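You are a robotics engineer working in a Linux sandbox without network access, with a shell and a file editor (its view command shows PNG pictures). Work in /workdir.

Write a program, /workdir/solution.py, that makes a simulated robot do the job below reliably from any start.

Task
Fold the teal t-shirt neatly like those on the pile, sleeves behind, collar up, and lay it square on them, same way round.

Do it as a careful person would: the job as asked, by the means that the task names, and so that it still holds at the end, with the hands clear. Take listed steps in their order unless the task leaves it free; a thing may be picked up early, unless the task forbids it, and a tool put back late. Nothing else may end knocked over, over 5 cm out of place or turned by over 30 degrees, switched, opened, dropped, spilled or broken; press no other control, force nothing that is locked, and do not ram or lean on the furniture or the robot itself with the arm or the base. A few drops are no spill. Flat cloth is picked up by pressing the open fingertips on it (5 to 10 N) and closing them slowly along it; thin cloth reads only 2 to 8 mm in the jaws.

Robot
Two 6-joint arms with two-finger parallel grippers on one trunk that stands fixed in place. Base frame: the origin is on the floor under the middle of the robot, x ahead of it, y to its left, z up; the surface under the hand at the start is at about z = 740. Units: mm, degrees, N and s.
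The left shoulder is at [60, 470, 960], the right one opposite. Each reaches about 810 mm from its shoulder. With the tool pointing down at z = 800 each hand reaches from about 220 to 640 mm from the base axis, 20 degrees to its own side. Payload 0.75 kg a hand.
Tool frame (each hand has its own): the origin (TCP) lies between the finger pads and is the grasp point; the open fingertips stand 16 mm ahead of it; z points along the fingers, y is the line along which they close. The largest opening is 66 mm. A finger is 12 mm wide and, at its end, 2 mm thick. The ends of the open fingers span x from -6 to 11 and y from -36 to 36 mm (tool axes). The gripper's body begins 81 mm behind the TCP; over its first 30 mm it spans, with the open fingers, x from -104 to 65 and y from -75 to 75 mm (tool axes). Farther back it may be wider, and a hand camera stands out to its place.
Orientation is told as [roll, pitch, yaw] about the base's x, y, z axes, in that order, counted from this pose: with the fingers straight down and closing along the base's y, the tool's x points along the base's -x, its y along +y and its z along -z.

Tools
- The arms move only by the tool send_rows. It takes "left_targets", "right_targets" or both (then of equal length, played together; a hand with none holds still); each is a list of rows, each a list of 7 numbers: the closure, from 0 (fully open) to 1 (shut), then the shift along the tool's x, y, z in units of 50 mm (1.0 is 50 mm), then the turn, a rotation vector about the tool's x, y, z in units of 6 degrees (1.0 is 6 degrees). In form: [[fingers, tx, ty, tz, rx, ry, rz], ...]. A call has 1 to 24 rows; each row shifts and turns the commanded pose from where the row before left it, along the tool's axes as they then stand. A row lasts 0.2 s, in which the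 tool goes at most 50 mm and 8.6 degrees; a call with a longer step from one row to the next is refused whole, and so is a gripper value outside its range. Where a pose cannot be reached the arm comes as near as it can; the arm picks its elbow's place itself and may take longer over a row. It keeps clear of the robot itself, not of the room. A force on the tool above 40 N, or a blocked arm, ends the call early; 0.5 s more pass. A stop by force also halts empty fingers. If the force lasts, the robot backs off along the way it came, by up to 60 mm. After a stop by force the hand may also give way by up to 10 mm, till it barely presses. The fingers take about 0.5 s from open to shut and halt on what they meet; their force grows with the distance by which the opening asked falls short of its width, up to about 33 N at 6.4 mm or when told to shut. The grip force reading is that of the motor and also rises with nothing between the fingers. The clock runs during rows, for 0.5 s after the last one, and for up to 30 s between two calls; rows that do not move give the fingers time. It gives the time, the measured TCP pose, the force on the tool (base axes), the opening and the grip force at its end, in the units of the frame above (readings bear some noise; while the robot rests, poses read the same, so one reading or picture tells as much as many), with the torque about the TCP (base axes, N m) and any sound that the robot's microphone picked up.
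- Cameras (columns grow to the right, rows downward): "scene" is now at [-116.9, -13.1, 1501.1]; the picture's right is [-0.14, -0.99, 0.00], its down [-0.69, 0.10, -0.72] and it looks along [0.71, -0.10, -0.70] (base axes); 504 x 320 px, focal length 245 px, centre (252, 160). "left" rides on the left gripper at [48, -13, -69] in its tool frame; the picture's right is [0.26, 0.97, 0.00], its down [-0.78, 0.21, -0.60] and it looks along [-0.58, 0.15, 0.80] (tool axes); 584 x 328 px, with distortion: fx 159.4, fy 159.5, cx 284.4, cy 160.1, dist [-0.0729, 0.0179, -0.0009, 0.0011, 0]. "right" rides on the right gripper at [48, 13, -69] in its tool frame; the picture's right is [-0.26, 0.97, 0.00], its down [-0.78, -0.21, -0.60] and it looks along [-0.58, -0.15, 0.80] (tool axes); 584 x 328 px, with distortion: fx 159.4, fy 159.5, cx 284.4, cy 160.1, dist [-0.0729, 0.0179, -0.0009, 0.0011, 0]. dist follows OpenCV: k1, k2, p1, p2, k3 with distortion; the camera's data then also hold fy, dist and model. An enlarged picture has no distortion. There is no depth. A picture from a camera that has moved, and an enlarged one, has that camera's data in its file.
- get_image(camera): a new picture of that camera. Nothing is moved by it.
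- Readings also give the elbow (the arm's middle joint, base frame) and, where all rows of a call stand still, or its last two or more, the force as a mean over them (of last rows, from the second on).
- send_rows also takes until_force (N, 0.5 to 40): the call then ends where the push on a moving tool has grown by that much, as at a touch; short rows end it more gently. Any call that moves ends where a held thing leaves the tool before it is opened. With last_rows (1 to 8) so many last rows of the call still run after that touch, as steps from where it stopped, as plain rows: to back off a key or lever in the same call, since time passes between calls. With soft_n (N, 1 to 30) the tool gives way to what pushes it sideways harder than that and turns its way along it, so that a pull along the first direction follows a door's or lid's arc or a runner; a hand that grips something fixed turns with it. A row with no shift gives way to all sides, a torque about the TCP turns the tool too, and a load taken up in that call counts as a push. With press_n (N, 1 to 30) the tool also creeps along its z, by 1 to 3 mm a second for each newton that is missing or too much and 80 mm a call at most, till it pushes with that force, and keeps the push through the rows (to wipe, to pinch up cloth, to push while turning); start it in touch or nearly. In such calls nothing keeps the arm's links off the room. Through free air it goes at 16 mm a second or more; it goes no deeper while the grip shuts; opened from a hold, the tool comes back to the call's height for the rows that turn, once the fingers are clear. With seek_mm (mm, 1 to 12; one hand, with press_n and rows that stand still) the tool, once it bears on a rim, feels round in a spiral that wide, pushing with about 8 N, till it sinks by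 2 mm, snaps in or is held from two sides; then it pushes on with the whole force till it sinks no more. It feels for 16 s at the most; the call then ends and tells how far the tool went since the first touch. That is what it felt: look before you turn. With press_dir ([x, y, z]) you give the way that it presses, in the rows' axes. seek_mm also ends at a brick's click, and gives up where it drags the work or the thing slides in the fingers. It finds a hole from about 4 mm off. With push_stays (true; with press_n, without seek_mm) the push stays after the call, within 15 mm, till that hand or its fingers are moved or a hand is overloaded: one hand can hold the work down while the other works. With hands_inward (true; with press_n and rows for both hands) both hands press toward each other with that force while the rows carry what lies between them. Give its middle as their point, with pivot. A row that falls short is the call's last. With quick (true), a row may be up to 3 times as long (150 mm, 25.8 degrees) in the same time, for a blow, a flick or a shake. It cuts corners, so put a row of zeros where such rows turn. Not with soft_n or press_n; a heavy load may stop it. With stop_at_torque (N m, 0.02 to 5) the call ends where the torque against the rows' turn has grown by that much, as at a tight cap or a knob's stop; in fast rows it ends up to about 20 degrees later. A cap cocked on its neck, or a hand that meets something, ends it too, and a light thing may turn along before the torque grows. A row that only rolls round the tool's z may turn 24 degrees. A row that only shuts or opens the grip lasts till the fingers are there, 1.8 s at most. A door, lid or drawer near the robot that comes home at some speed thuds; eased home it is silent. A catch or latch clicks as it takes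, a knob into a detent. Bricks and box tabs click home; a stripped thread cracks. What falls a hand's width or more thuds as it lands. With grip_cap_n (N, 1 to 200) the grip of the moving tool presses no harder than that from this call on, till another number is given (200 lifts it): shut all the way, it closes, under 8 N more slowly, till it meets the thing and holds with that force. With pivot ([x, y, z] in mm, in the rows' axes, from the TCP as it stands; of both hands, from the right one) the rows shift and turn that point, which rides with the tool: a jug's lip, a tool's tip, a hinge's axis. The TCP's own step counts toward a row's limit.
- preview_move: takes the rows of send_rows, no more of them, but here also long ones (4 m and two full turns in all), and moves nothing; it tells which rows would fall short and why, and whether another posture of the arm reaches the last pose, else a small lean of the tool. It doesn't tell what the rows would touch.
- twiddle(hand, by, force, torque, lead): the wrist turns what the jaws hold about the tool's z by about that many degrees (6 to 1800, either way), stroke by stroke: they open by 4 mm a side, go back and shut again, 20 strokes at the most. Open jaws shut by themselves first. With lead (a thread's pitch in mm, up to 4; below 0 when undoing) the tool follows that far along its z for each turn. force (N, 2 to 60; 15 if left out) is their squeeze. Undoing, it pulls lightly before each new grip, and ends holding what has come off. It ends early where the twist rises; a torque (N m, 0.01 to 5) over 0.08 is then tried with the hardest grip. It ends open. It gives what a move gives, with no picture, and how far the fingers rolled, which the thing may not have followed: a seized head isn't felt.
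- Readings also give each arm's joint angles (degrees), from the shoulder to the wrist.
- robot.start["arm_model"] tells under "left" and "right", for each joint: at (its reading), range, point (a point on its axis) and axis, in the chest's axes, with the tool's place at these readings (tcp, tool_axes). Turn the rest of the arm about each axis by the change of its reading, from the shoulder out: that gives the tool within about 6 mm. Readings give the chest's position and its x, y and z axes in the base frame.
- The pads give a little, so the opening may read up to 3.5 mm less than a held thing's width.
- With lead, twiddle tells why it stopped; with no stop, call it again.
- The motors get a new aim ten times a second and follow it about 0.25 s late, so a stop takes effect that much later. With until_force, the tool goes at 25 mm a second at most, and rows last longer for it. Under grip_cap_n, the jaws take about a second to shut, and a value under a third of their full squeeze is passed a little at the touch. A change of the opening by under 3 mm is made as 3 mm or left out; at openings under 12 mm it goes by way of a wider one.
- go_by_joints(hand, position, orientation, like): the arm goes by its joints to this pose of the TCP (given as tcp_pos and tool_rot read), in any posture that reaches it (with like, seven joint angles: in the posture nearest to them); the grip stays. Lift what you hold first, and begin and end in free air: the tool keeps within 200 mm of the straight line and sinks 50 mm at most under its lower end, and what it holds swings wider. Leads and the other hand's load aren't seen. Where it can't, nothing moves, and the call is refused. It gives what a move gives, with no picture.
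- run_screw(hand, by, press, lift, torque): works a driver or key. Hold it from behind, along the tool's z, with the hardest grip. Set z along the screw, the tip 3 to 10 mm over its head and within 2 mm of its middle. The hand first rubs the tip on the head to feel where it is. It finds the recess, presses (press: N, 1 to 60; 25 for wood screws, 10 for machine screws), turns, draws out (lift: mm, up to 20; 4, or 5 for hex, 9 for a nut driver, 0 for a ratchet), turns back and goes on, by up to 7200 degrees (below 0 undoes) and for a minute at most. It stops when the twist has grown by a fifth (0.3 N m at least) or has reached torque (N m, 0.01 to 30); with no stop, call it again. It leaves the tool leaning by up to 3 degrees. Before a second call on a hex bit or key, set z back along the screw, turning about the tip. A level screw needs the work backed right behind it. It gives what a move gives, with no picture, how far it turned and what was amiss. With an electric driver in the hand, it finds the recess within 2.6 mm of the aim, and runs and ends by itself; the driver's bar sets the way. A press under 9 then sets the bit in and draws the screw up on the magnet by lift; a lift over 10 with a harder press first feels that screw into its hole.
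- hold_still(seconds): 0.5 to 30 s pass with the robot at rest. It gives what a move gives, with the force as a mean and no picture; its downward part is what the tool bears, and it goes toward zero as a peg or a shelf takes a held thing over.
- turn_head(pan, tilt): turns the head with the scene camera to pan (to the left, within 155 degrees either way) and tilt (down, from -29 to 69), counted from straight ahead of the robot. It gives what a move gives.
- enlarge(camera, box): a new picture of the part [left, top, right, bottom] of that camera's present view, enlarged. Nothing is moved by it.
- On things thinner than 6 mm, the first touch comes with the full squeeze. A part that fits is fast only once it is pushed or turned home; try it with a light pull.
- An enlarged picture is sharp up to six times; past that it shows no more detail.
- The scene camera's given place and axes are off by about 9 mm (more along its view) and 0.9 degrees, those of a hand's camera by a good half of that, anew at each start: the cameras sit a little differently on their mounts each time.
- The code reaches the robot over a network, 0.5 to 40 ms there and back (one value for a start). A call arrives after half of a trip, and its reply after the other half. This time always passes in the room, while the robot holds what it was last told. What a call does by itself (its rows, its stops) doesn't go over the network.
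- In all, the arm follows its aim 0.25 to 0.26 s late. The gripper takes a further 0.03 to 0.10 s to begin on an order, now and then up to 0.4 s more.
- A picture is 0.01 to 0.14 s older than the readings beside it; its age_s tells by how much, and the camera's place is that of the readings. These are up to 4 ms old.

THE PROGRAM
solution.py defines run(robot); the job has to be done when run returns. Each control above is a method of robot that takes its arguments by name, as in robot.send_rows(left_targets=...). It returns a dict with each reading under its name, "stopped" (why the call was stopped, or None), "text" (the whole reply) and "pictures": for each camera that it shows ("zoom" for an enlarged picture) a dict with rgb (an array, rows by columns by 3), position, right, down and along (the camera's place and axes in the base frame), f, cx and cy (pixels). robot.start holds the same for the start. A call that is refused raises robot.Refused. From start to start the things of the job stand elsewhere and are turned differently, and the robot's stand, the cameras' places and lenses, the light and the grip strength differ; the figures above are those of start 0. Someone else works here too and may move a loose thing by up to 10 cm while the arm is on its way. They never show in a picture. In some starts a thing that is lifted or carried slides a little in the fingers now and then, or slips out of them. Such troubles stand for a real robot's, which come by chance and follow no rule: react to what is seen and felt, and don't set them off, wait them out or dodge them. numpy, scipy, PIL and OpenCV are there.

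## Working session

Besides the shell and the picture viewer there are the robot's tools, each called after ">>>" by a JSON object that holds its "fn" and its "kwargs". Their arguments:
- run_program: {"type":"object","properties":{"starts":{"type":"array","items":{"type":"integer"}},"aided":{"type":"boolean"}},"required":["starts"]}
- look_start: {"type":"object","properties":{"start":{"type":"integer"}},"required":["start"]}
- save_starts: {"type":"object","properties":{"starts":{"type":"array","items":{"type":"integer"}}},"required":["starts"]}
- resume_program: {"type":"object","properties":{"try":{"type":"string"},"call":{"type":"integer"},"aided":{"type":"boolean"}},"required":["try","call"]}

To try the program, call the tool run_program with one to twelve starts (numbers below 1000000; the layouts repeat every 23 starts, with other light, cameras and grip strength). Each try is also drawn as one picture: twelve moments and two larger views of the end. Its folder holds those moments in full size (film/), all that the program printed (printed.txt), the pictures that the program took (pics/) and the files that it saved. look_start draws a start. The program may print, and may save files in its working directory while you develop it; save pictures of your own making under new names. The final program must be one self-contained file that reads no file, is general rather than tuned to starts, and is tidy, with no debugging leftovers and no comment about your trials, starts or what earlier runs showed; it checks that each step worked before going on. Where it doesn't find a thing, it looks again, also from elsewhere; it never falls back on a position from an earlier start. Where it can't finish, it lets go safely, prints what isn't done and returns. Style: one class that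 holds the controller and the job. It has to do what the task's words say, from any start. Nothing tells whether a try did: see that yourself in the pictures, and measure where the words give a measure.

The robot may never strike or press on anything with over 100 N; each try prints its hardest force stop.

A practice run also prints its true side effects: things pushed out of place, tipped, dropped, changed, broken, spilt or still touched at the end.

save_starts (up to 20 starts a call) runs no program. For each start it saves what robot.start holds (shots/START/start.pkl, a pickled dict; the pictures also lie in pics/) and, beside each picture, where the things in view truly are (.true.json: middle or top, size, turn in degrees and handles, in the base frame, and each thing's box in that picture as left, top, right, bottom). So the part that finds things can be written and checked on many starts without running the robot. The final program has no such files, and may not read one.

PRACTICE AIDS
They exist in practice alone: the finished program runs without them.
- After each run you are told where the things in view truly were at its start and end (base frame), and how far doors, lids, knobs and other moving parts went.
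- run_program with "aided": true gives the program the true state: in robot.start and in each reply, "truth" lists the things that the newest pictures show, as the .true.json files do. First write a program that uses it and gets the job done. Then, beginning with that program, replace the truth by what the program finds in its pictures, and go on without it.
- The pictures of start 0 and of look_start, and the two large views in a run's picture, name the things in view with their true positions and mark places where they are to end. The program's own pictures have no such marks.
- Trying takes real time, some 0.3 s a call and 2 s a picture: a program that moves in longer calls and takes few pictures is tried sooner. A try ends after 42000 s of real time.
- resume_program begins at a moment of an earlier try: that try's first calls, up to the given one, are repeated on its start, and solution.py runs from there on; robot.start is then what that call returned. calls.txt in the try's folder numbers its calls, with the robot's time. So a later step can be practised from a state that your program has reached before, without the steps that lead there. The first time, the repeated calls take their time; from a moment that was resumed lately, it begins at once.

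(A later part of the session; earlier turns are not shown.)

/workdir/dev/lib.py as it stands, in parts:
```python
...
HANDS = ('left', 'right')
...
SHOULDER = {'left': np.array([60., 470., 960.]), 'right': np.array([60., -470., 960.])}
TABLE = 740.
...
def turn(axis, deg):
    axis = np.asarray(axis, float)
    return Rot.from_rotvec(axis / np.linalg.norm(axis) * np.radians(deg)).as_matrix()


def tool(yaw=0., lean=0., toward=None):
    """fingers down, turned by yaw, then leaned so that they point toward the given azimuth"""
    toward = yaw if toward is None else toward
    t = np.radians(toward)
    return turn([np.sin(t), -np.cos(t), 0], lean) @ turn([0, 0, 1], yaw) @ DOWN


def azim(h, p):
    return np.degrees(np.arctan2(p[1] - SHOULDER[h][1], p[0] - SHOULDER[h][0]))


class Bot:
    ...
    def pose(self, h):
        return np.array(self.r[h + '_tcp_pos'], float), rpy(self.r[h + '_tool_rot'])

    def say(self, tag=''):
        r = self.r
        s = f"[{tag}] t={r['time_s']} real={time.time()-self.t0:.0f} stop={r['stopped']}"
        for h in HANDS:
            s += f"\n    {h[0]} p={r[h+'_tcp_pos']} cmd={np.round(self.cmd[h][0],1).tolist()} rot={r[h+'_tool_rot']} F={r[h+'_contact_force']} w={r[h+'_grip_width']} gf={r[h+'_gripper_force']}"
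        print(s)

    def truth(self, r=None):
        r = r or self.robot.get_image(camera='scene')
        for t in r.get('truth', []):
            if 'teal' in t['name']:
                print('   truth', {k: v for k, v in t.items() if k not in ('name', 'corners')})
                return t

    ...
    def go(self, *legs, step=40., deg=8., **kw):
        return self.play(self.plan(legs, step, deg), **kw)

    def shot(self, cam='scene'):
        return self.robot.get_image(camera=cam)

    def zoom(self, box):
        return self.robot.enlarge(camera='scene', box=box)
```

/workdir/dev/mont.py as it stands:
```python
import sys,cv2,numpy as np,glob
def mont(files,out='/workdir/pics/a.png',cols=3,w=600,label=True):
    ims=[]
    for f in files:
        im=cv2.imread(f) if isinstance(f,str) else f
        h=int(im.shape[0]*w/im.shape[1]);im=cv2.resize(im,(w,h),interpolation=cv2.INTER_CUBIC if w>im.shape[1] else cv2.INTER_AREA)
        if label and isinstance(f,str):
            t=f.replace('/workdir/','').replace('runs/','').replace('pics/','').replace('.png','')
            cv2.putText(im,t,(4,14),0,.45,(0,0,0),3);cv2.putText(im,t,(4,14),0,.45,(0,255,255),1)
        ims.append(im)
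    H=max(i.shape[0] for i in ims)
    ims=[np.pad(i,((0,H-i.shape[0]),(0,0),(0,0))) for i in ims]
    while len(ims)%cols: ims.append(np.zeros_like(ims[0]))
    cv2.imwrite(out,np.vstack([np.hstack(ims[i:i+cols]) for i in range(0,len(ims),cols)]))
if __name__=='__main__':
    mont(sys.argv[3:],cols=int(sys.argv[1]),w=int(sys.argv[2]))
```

View /workdir/pics/a.png

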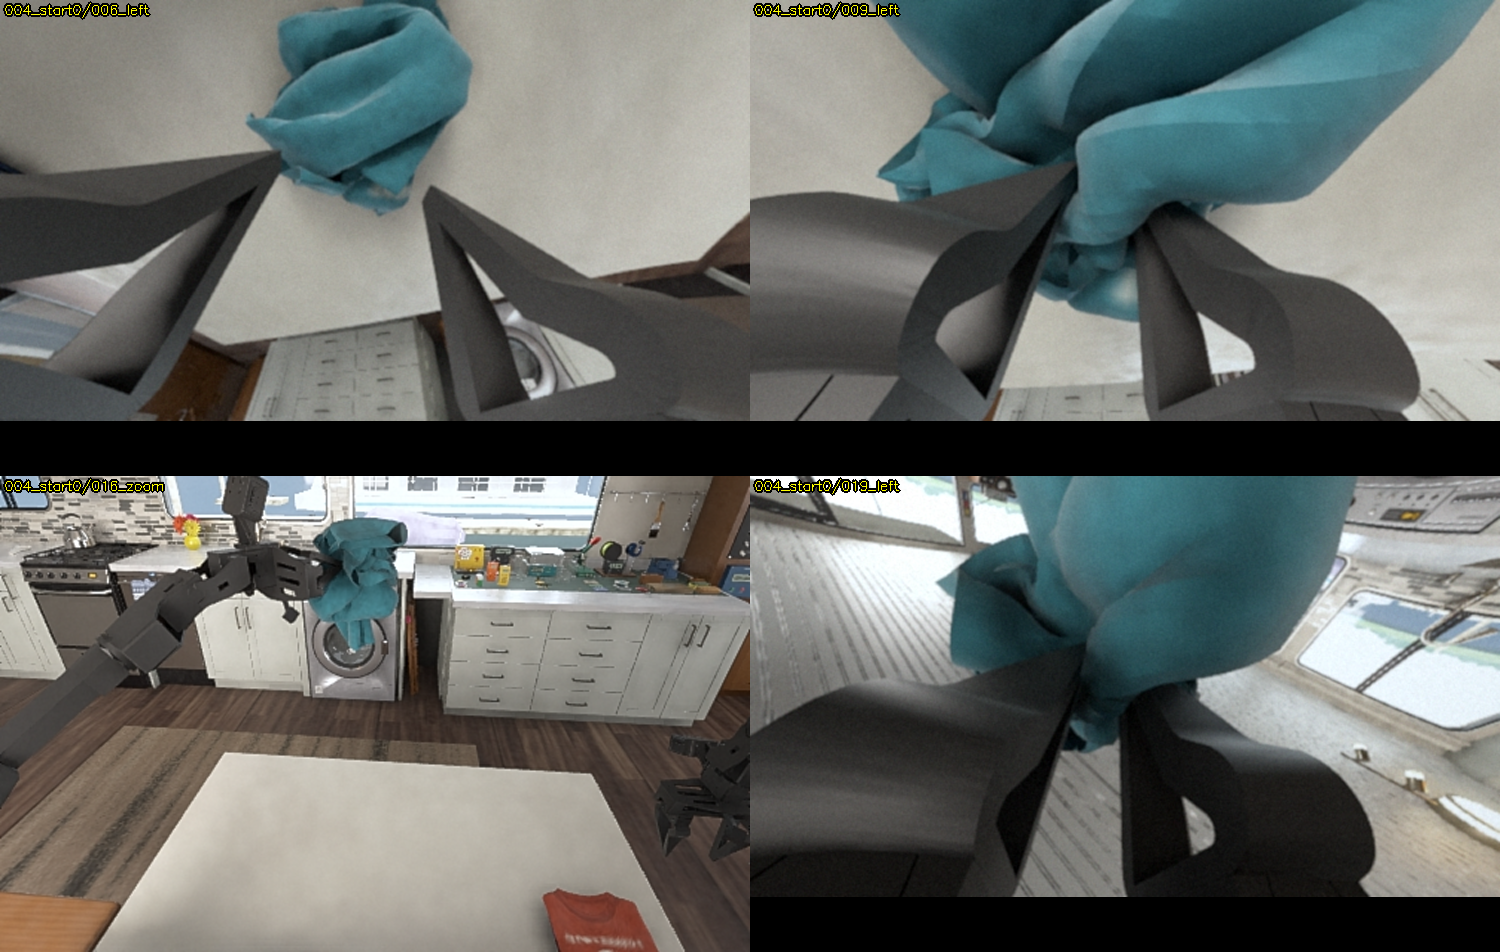

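```bash
cd /workdir; cat >> dev/lib.py <<'EOF'

    def lean_for(self, h, p, zmin=None):
        """smallest outward lean with which the point is well in reach"""
        a = azim(h, p)
        for lean in range(0, 91, 3):
            w = np.asarray(p) - 200 * tool(a, lean)[:, 2]
            if np.linalg.norm(w - SHOULDER[h]) < 575:
                break
        return lean

    def nat(self, h, p, lean=0, roll=0):
        a = azim(h, p)
        return np.array(p, float), tool(a + roll, max(lean, self.lean_for(h, p)), a)

    def pinch(self, spots, open_=0.3, press=6):
        """spots: hand -> (xy, R)"""
        tip = {h: np.array([*xy, TABLE]) - 16 * R[:, 2] for h, (xy, R) in spots.items()}
        self.go({h: (tip[h] + [0, 0, 110], spots[h][1], open_) for h in spots}, step=48)
        self.go({h: (tip[h] + [0, 0, 30], None) for h in spots}, {**{h: (tip[h] + [0, 0, -4], None) for h in spots}, 'n': 2})
        self.say('pressed')
        for k in range(3):
            if self.go({**{h: (None, None, 1.) for h in spots}, 'n': 6}): break
        self.say('pinched')


def which(robot):
    c = robot.start['truth'][0]['centre']
    C = [(446,159),(426,18),(351,133),(345,20),(335,49),(416,44),(325,105),(454,164),(411,115),(484,153),(557,186),(396,158),(439,64),(439,66),(368,125),(349,147),(408,39),(381,117),(461,157),(427,85)]
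    return int(np.argmin([np.hypot(c[0]-x, c[1]-y) for x, y in C]))
EOF
cat > dev/e2.py <<'EOF'
def run(robot):
    b=Bot(robot); k=which(robot); T=robot.start['truth'][0]
    b.r=robot.turn_head(pan=5,tilt=42)
    c=np.array(T['centre']); oc=np.array(T['own_corners']); neck=np.array(T['neck']); cs=np.array(T['corners'])
    def inward(p,d):
        v=(c-p)[:2]; return p[:2]+v/np.linalg.norm(v)*d
    L=inward(cs[1],20); Rr=inward(cs[2],20); N=inward(neck,-5)
    park={'left':([330,500,1050],tool(0)),'right':([330,-450,1050],tool(0))}
    if k==1:
        b.pinch({'left':(L,b.nat('left',[*L,750])[1]),'right':(Rr,b.nat('right',[*Rr,750],15)[1])})
        b.truth()
        b.go({'left':b.nat('left',[430,230,1000],30),'right':b.nat('right',[430,-130,1000],30)});b.say('up');b.truth()
        b.go({'left':b.nat('left',[450,290,1250],70),'right':b.nat('right',[450,-190,1250],70)});b.say('up');b.truth()
        b.zoom([120,0,400,220])
    else:
        h,P={3:('left',N),4:('left',L),5:('right',Rr)}[k]
        o='left' if h=='right' else 'right'
        b.go({o:park[o]})
        b.pinch({h:(P,b.nat(h,[*P,750])[1])})
        b.truth()
        b.go({h:b.nat(h,[420,60 if h=='left' else -20,1050],30)});b.say('up');b.truth()
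        b.go({h:b.nat(h,[420,80 if h=='left' else -50,1400],90)});b.say('up');b.truth()
        b.r=robot.turn_head(pan=5,tilt=32)
        b.zoom([120,20,400,260])
EOF
cat dev/lib.py dev/e2.py > solution.py
```

```text
(no output)
```

>>> {"fn": "run_program", "kwargs": {"starts": [1,3,4,5], "aided": true}}

```text
start 1: the program ran to its end; ended at 11 s after 10 calls; force stops 0; side effects: crew tee is still touched; picture: runs/005_start1/film.png
truly, at the start (base frame, mm): teal crew t-shirt middle [426.0, 18.0, 768.0], its own corners (two of the hem, then the upper outer ends) [[361.0, 27.0, 742.0], [400.0, -55.0, 742.0], [434.0, -78.0, 741.0], [371.0, 94.0, 741.0]], the middle of its top edge [527.0, 10.0, 742.0], 20% lying open; folded red crew t-shirt middle [323.0, -269.0, 771.0], turned -105.0 degrees; folded blue crew t-shirt middle [330.0, -280.0, 750.0], turned -108.0 degrees
truly, at the end (base frame, mm): teal crew t-shirt middle [456.0, 83.0, 1163.0], its own corners (two of the hem, then the upper outer ends) [[459.0, 245.0, 985.0], [443.0, -45.0, 976.0], [465.0, -165.0, 1213.0], [442.0, 275.0, 1205.0]], the middle of its top edge [465.0, 59.0, 1140.0], 17% lying open
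[pressed] t=4.6 real=14 stop=None
    l p=[347.2, 65.9, 759.8] cmd=[341.8, 72.2, 752.0] rot=[0.6, -0.9, -54.7] F=[-1.0, 1.3, 6.7] w=45.9 gf=0.1
    r p=[425.3, -70.3, 767.3] cmd=[422.4, -77.0, 751.5] rot=[0.2, -16.5, 47.4] F=[-1.9, -1.9, 9.3] w=45.9 gf=0.0
[pinched] t=7.2 real=70 stop=None
    l p=[349.5, 68.1, 758.0] cmd=[341.8, 72.2, 752.0] rot=[0.6, -0.7, -54.5] F=[-0.6, 0.7, 5.6] w=3.4 gf=31.5
    r p=[423.8, -71.8, 760.9] cmd=[422.4, -77.0, 751.5] rot=[0.1, -16.0, 47.2] F=[0.3, 0.2, 4.2] w=2.2 gf=29.6
   truth {'centre': [422.0, 15.0, 764.0], 'top_z': 811.0, 'own_corners': [[360.0, 27.0, 742.0], [403.0, -56.0, 741.0], [430.0, -75.0, 741.0], [359.0, 81.0, 741.0]], 'lies_open': 0.2, 'neck': [527.0, 11.0, 742.0]}
[up] t=9.3 real=113 stop=None
    l p=[429.8, 230.4, 998.6] cmd=[430.0, 230.0, 1000.0] rot=[0.6, -29.6, -33.5] F=[2.2, -1.9, -0.3] w=3.4 gf=31.1
    r p=[424.1, -128.8, 989.8] cmd=[430.0, -130.0, 1000.0] rot=[0.4, -28.6, 42.5] F=[-0.6, 1.1, -1.4] w=2.2 gf=29.0
   truth {'centre': [439.0, 77.0, 884.0], 'top_z': 1002.0, 'own_corners': [[443.0, 228.0, 742.0], [447.0, -27.0, 741.0], [428.0, -134.0, 955.0], [430.0, 230.0, 945.0]], 'lies_open': 0.24, 'neck': [474.0, 59.0, 827.0]}
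[up] t=11.3 real=145 stop=None
    l p=[442.8, 283.1, 1237.7] cmd=[450.0, 290.0, 1250.0] rot=[0.0, -68.4, -26.1] F=[-0.7, -3.9, -1.9] w=3.4 gf=31.0
    r p=[445.6, -180.7, 1234.4] cmd=[450.0, -190.0, 1250.0] rot=[2.2, -68.2, 34.9] F=[0.5, 3.8, -2.2] w=2.2 gf=29.2
   truth {'centre': [456.0, 84.0, 1163.0], 'top_z': 1256.0, 'own_corners': [[460.0, 246.0, 986.0], [440.0, -44.0, 975.0], [465.0, -165.0, 1213.0], [442.0, 275.0, 1205.0]], 'lies_open': 0.17, 'neck': [466.0, 59.0, 1140.0]}

start 3: the program ran to its end; ended at 15 s after 12 calls; force stops 0; side effects: crew tee is still touched; picture: runs/005_start3/film.png
truly, at the start (base frame, mm): teal crew t-shirt middle [345.0, 20.0, 768.0], its own corners (two of the hem, then the upper outer ends) [[280.0, 32.0, 742.0], [317.0, -52.0, 742.0], [350.0, -76.0, 741.0], [293.0, 98.0, 741.0]], the middle of its top edge [446.0, 10.0, 742.0], 21% lying open; folded red crew t-shirt middle [407.0, -271.0, 771.0], turned -69.0 degrees; folded blue crew t-shirt middle [420.0, -273.0, 750.0], turned -72.0 degrees
truly, at the end (base frame, mm): teal crew t-shirt middle [426.0, 45.0, 1168.0], its own corners (two of the hem, then the upper outer ends) [[440.0, 67.0, 937.0], [412.0, 33.0, 975.0], [437.0, -39.0, 1220.0], [487.0, 74.0, 1098.0]], the middle of its top edge [442.0, 35.0, 1350.0], 10% lying open; folded red crew t-shirt middle [407.0, -271.0, 771.0], turned -69.0 degrees; folded blue crew t-shirt middle [420.0, -273.0, 750.0], turned -72.0 degrees
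[pressed] t=7.1 real=16 stop=None
    l p=[455.6, 9.4, 766.6] cmd=[449.4, 11.4, 751.8] rot=[0.5, -10.1, -49.7] F=[-3.3, 3.6, 10.9] w=46.2 gf=0.0
    r p=[330.5, -449.8, 1046.9] cmd=[330.0, -450.0, 1050.0] rot=[1.2, 0.3, 0.1] F=[2.4, 0.8, 0.2] w=66.1 gf=0.0
[pinched] t=9.2 real=51 stop=None
    l p=[453.7, 6.5, 764.1] cmd=[449.4, 11.4, 751.8] rot=[0.6, -10.2, -50.0] F=[-2.8, 1.8, 6.7] w=3.1 gf=32.9
    r p=[330.3, -449.9, 1046.8] cmd=[330.0, -450.0, 1050.0] rot=[1.2, 0.3, 0.1] F=[1.5, 0.9, 1.0] w=66.1 gf=0.1
   truth {'centre': [351.0, 21.0, 765.0], 'top_z': 812.0, 'own_corners': [[282.0, 30.0, 742.0], [321.0, -53.0, 742.0], [360.0, -75.0, 741.0], [293.0, 98.0, 741.0]], 'lies_open': 0.21, 'neck': [458.0, 14.0, 741.0]}
[up] t=11.3 real=90 stop=None
    l p=[417.2, 58.1, 1037.2] cmd=[420.0, 60.0, 1050.0] rot=[0.8, -28.2, -49.6] F=[0.7, -1.6, -1.2] w=3.1 gf=33.5
    r p=[329.9, -449.7, 1046.8] cmd=[330.0, -450.0, 1050.0] rot=[1.2, 0.3, 0.1] F=[1.6, 1.1, -0.2] w=66.1 gf=0.0
   truth {'centre': [408.0, 58.0, 843.0], 'top_z': 1035.0, 'own_corners': [[418.0, 68.0, 747.0], [401.0, -27.0, 766.0], [478.0, 28.0, 840.0], [477.0, 75.0, 753.0]], 'lies_open': 0.15, 'neck': [445.0, 58.0, 1006.0]}
[up] t=13.7 real=134 stop=None
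    l p=[417.5, 77.1, 1388.2] cmd=[420.0, 80.0, 1400.0] rot=[26.1, -88.5, -73.7] F=[-1.1, 0.5, -2.3] w=3.1 gf=33.1
    r p=[329.7, -449.8, 1046.7] cmd=[330.0, -450.0, 1050.0] rot=[1.2, 0.3, 0.1] F=[2.8, 1.3, 1.0] w=66.1 gf=0.0
   truth {'centre': [427.0, 43.0, 1167.0], 'top_z': 1404.0, 'own_corners': [[442.0, 60.0, 936.0], [412.0, 29.0, 973.0], [436.0, -41.0, 1219.0], [489.0, 71.0, 1097.0]], 'lies_open': 0.1, 'neck': [443.0, 35.0, 1349.0]}

start 4: the program ran to its end; ended at 24 s after 12 calls; force stops 0; side effects: crew tee is still touched; picture: runs/005_start4/film.png
truly, at the start (base frame, mm): teal crew t-shirt middle [335.0, 49.0, 768.0], its own corners (two of the hem, then the upper outer ends) [[272.0, 66.0, 742.0], [301.0, -21.0, 742.0], [332.0, -48.0, 741.0], [290.0, 131.0, 741.0]], the middle of its top edge [435.0, 30.0, 742.0], 21% lying open; folded red crew t-shirt middle [453.0, -315.0, 771.0], turned -110.0 degrees; folded blue crew t-shirt middle [458.0, -323.0, 750.0], turned -113.0 degrees
truly, at the end (base frame, mm): teal crew t-shirt middle [427.0, 50.0, 1173.0], its own corners (two of the hem, then the upper outer ends) [[464.0, 0.0, 1136.0], [384.0, 92.0, 967.0], [426.0, 82.0, 965.0], [435.0, 62.0, 1326.0]], the middle of its top edge [468.0, 2.0, 1157.0], 11% lying open; folded red crew t-shirt middle [453.0, -315.0, 771.0], turned -110.0 degrees; folded blue crew t-shirt middle [458.0, -323.0, 750.0], turned -113.0 degrees
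[pressed] t=7.3 real=16 stop=None
    l p=[263.3, 107.2, 762.8] cmd=[258.3, 113.2, 752.0] rot=[0.4, -1.1, -60.9] F=[-1.7, 2.4, 13.7] w=45.9 gf=0.0
    r p=[329.4, -450.7, 1046.7] cmd=[330.0, -450.0, 1050.0] rot=[0.8, 0.4, -0.2] F=[2.3, 0.9, 0.3] w=66.0 gf=0.1
[pinched] t=18.6 real=223 stop=None
    l p=[271.1, 109.5, 763.7] cmd=[258.3, 113.2, 752.0] rot=[0.8, -1.5, -60.5] F=[1.8, 2.8, 16.1] w=7.8 gf=6.4
    r p=[328.7, -450.9, 1046.3] cmd=[330.0, -450.0, 1050.0] rot=[0.8, 0.5, -0.2] F=[0.9, 0.5, 0.0] w=66.0 gf=0.1
   truth {'centre': [331.0, 50.0, 766.0], 'top_z': 810.0, 'own_corners': [[271.0, 66.0, 741.0], [300.0, -22.0, 742.0], [333.0, -47.0, 741.0], [280.0, 124.0, 740.0]], 'lies_open': 0.2, 'neck': [435.0, 30.0, 742.0]}
[up] t=21.0 real=253 stop=None
    l p=[417.0, 60.8, 1044.1] cmd=[420.0, 60.0, 1050.0] rot=[0.2, -28.7, -49.0] F=[-1.5, 2.4, -0.6] w=2.8 gf=32.8
    r p=[328.6, -451.0, 1046.3] cmd=[330.0, -450.0, 1050.0] rot=[0.8, 0.5, -0.2] F=[1.6, -0.6, 0.4] w=66.0 gf=0.0
   truth {'centre': [408.0, 13.0, 838.0], 'top_z': 1040.0, 'own_corners': [[421.0, 63.0, 760.0], [342.0, 26.0, 755.0], [333.0, -47.0, 741.0], [413.0, 49.0, 962.0]], 'lies_open': 0.15, 'neck': [452.0, 98.0, 791.0]}
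[up] t=23.3 real=272 stop=None
    l p=[416.5, 77.5, 1393.3] cmd=[420.0, 80.0, 1400.0] rot=[14.6, -88.6, -62.2] F=[-2.6, 2.6, -4.0] w=2.8 gf=32.9
    r p=[328.5, -451.0, 1046.3] cmd=[330.0, -450.0, 1050.0] rot=[0.8, 0.5, -0.2] F=[0.2, 0.1, -0.2] w=66.0 gf=0.0
   truth {'centre': [431.0, 51.0, 1173.0], 'top_z': 1397.0, 'own_corners': [[463.0, -4.0, 1137.0], [396.0, 101.0, 967.0], [445.0, 82.0, 965.0], [436.0, 61.0, 1326.0]], 'lies_open': 0.11, 'neck': [466.0, 1.0, 1157.0]}

start 5: the program ran to its end; ended at 15 s after 12 calls; force stops 0; side effects: crew tee is still touched; picture: runs/005_start5/film.png
truly, at the start (base frame, mm): teal crew t-shirt middle [416.0, 44.0, 768.0], its own corners (two of the hem, then the upper outer ends) [[351.0, 49.0, 742.0], [397.0, -31.0, 742.0], [432.0, -51.0, 741.0], [357.0, 116.0, 741.0]], the middle of its top edge [518.0, 44.0, 742.0], 21% lying open; folded red crew t-shirt middle [360.0, -413.0, 771.0], turned -90.0 degrees
truly, at the end (base frame, mm): teal crew t-shirt middle [438.0, -31.0, 1242.0], its own corners (two of the hem, then the upper outer ends) [[395.0, -73.0, 1215.0], [457.0, -82.0, 1368.0], [439.0, -56.0, 1378.0], [396.0, -14.0, 987.0]], the middle of its top edge [484.0, -85.0, 1183.0], 11% lying open
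[pressed] t=6.7 real=16 stop=None
    l p=[328.3, 499.2, 1044.9] cmd=[330.0, 500.0, 1050.0] rot=[-0.9, 0.8, 0.0] F=[0.3, -0.6, -1.2] w=65.9 gf=0.1
    r p=[423.6, -43.0, 761.3] cmd=[422.6, -48.1, 752.0] rot=[0.1, -0.8, 49.1] F=[-2.6, -2.4, 5.1] w=46.2 gf=0.3
[pinched] t=9.4 real=63 stop=None
    l p=[328.4, 499.3, 1045.3] cmd=[330.0, 500.0, 1050.0] rot=[-0.9, 0.8, 0.1] F=[0.7, 0.1, -1.2] w=65.9 gf=0.0
    r p=[423.3, -42.8, 758.5] cmd=[422.6, -48.1, 752.0] rot=[0.2, -0.7, 49.4] F=[-2.3, -1.8, 1.8] w=2.3 gf=20.0
   truth {'centre': [417.0, 40.0, 765.0], 'top_z': 812.0, 'own_corners': [[351.0, 49.0, 742.0], [399.0, -32.0, 741.0], [428.0, -50.0, 742.0], [357.0, 116.0, 741.0]], 'lies_open': 0.21, 'neck': [518.0, 44.0, 742.0]}
[up] t=11.6 real=98 stop=None
    l p=[328.6, 499.3, 1045.8] cmd=[330.0, 500.0, 1050.0] rot=[-0.9, 0.7, 0.1] F=[0.7, -0.3, -1.6] w=65.9 gf=0.1
    r p=[422.3, -24.5, 1035.5] cmd=[420.0, -20.0, 1050.0] rot=[0.1, -28.3, 50.8] F=[0.3, 0.0, -2.1] w=2.3 gf=20.4
   truth {'centre': [427.0, 18.0, 876.0], 'top_z': 1048.0, 'own_corners': [[381.0, -53.0, 839.0], [443.0, -59.0, 988.0], [427.0, -36.0, 1008.0], [358.0, 114.0, 741.0]], 'lies_open': 0.18, 'neck': [488.0, -14.0, 801.0]}
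[up] t=13.9 real=132 stop=None
    l p=[328.7, 499.3, 1046.0] cmd=[330.0, 500.0, 1050.0] rot=[-0.9, 0.7, 0.1] F=[0.3, -0.1, -0.1] w=65.9 gf=0.1
    r p=[418.9, -48.6, 1389.2] cmd=[420.0, -50.0, 1400.0] rot=[9.5, -88.6, 40.4] F=[-1.8, -1.4, -3.8] w=2.3 gf=20.6
   truth {'centre': [439.0, -31.0, 1239.0], 'top_z': 1414.0, 'own_corners': [[392.0, -79.0, 1214.0], [455.0, -81.0, 1366.0], [438.0, -55.0, 1376.0], [400.0, -17.0, 985.0]], 'lies_open': 0.11, 'neck': [485.0, -84.0, 1181.0]}
```

```bash
cd /workdir; python3 dev/mont.py 2 900 runs/005_start{1,3,4,5}/pics/*zoom.png
```

```text
(no output)
```

View /workdir/pics/a.png

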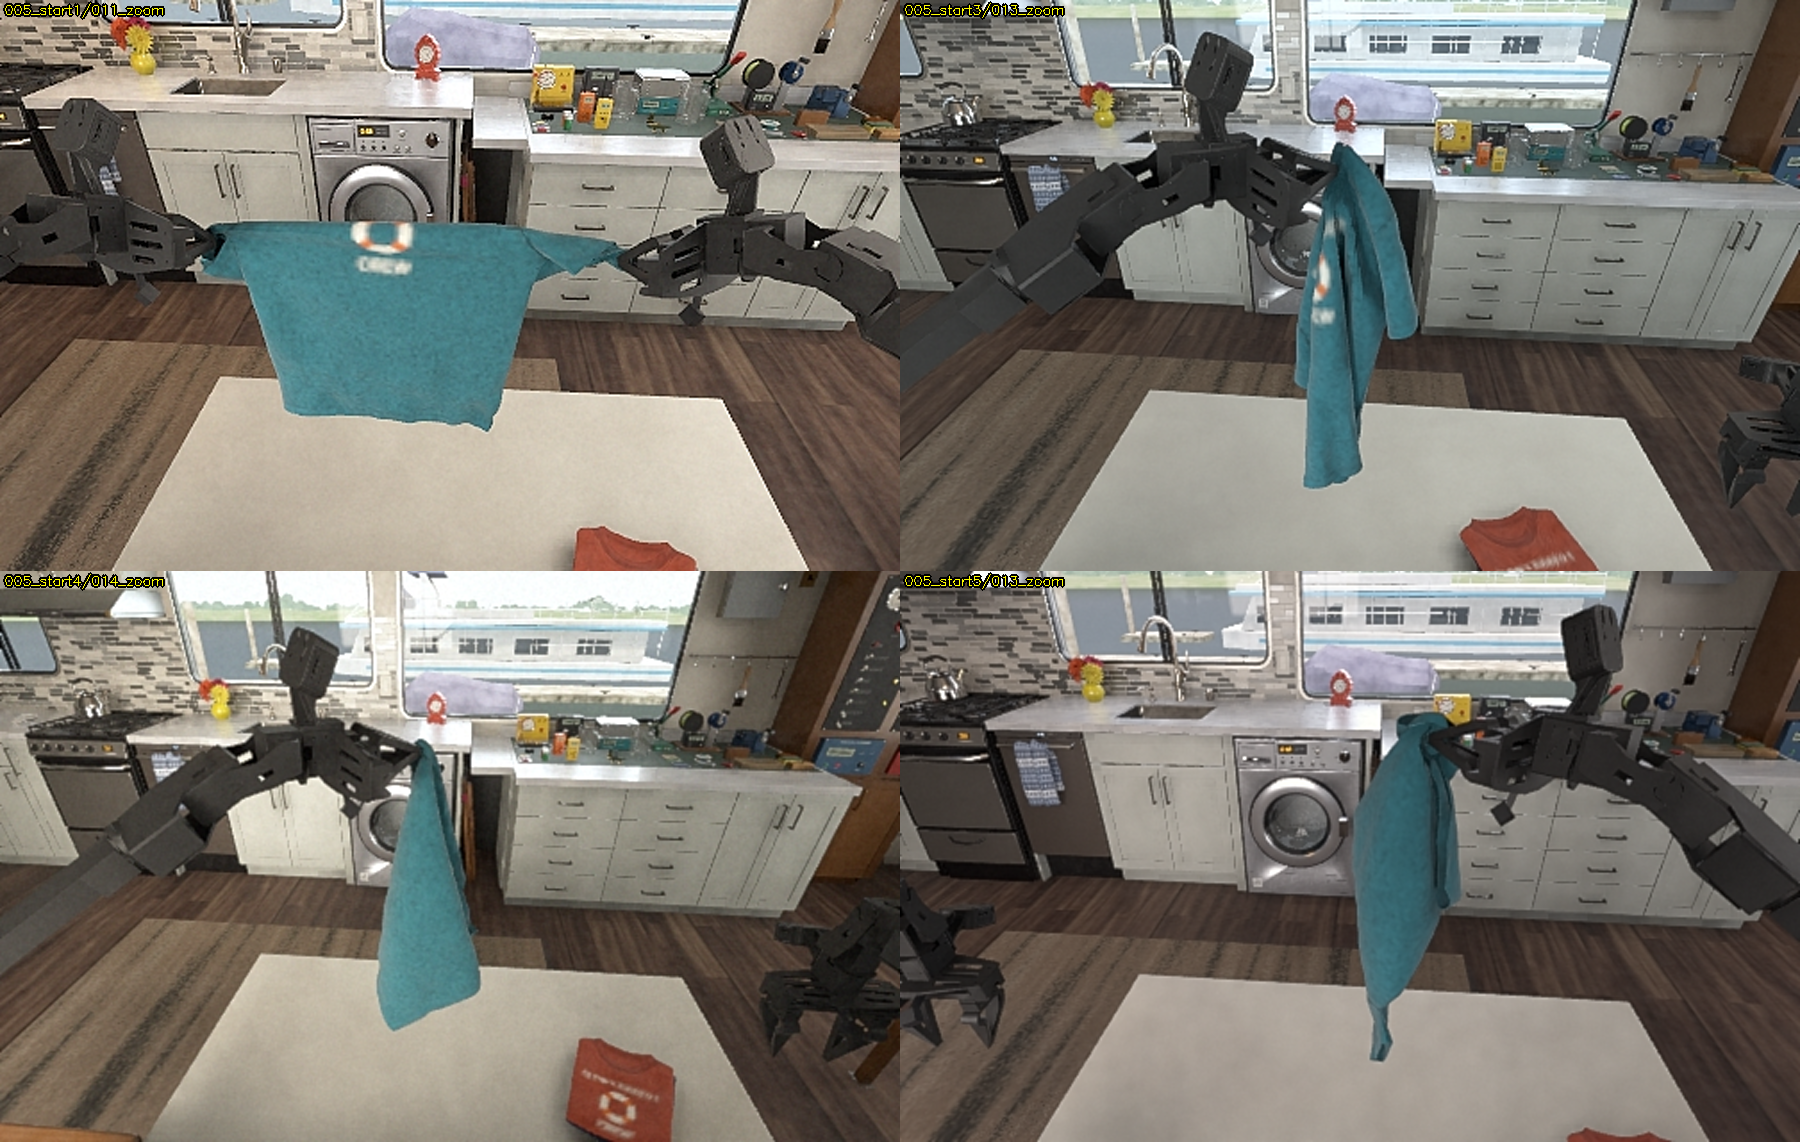

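```bash
cd /workdir; python3 - <<'EOF'
s=open('dev/lib.py').read()
a=s.index("        self.go({h: (tip[h] + [0, 0, 30], None) for h in spots}")
b=s.index("def which(robot)")
s=s[:a]+'''        self.go({h: (tip[h] + [0, 0, 8], None) for h in spots})
        self.say('near')
        self.go({**{h: () for h in spots}, 'n': 3}, {**{h: (None, None, 1.) for h in spots}, 'n': 5}, press_n=press)
        self.say('pinched')
        for h in spots: self.cmd[h] = (self.pose(h)[0], self.cmd[h][1])

    def table_shot(self):
        self.r = self.robot.turn_head(pan=8, tilt=50)
        p = self.shot()['pictures']['scene']
        P = np.array([[x, y, TABLE] for x in (220, 800) for y in (-200, 550)]) - p['position']
        z = P @ p['along']
        u = p['cx'] + p['f'] * (P @ p['right']) / z
        v = p['cy'] + p['f'] * (P @ p['down']) / z
        self.truth(self.zoom([int(u.min()), int(v.min()), int(u.max()), int(v.max())]))


PARK = {'left': ([300, 640, 1050], tool(0)), 'right': ([330, -450, 1050], tool(0))}


'''+s[b:]
open('dev/lib.py','w').write(s)
EOF
cat > dev/e3.py <<'EOF'
def run(robot):
    b=Bot(robot); k=which(robot); T=robot.start['truth'][0]
    b.r=robot.turn_head(pan=5,tilt=42)
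    c=np.array(T['centre']); oc=np.array(T['own_corners']); neck=np.array(T['neck']); cs=np.array(T['corners'])
    def inward(p,d):
        v=(c-p)[:2]; return p[:2]+v/np.linalg.norm(v)*d
    L=inward(cs[1],20); Rr=inward(cs[2],20)
    V={1:0,3:1,5:2,8:3,12:4,13:5,16:0,17:1,19:2,4:3}[k]
    print('variant',V)
    if V==3: L=inward(oc[3],0); Rr=inward(oc[2],0)
    b.pinch({'left':(L,b.nat('left',[*L,750])[1]),'right':(Rr,b.nat('right',[*Rr,750],15)[1])})
    yc=130; w=238 if V!=4 else 255
    def both(x,z,lean,w=w,dR=np.eye(3)):
        o={}
        for h,s in (('left',1),('right',-1)):
            p,R=b.nat(h,[x,yc+s*w,z],lean); o[h]=(p,dR@R)
        return o
    b.go(both(430,950,30,170),both(480,1120,50),step=48); b.say('up'); b.truth()
    b.zoom([120,20,400,240])
    if V in (0,3,4):
        b.go(both(620,1040,50),both(600,990,50),both(350,775,20)); b.say('laid')
    elif V==1:
        b.go(both(620,1040,50),both(600,990,50),both(540,920,40))
        b.go({**both(350,800,30),'step':120},{'n':1},both(350,775,20),quick=True); b.say('laid')
    elif V==2:
        b.go(both(620,1040,50),both(600,990,50),both(440,860,30,dR=turn([0,1,0],20)),both(350,820,30,dR=turn([0,1,0],0)),both(350,775,20)); b.say('laid')
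    elif V==5:
        b.go(both(300,1060,30),both(300,990,30),both(560,775,30)); b.say('laid')
    b.truth()
    b.go({h:(None,None,.4) for h in HANDS},{'n':2},{h:(b.cmd[h][0]+[0,0,100],None) for h in HANDS},PARK,step=48)
    b.say('parked')
    b.table_shot()
    b.r=robot.hold_still(seconds=3); b.say('rest')
    b.r=robot.hold_still(seconds=3); b.say('rest')
EOF
cat dev/lib.py dev/e3.py > solution.py
```

```text
(no output)
```

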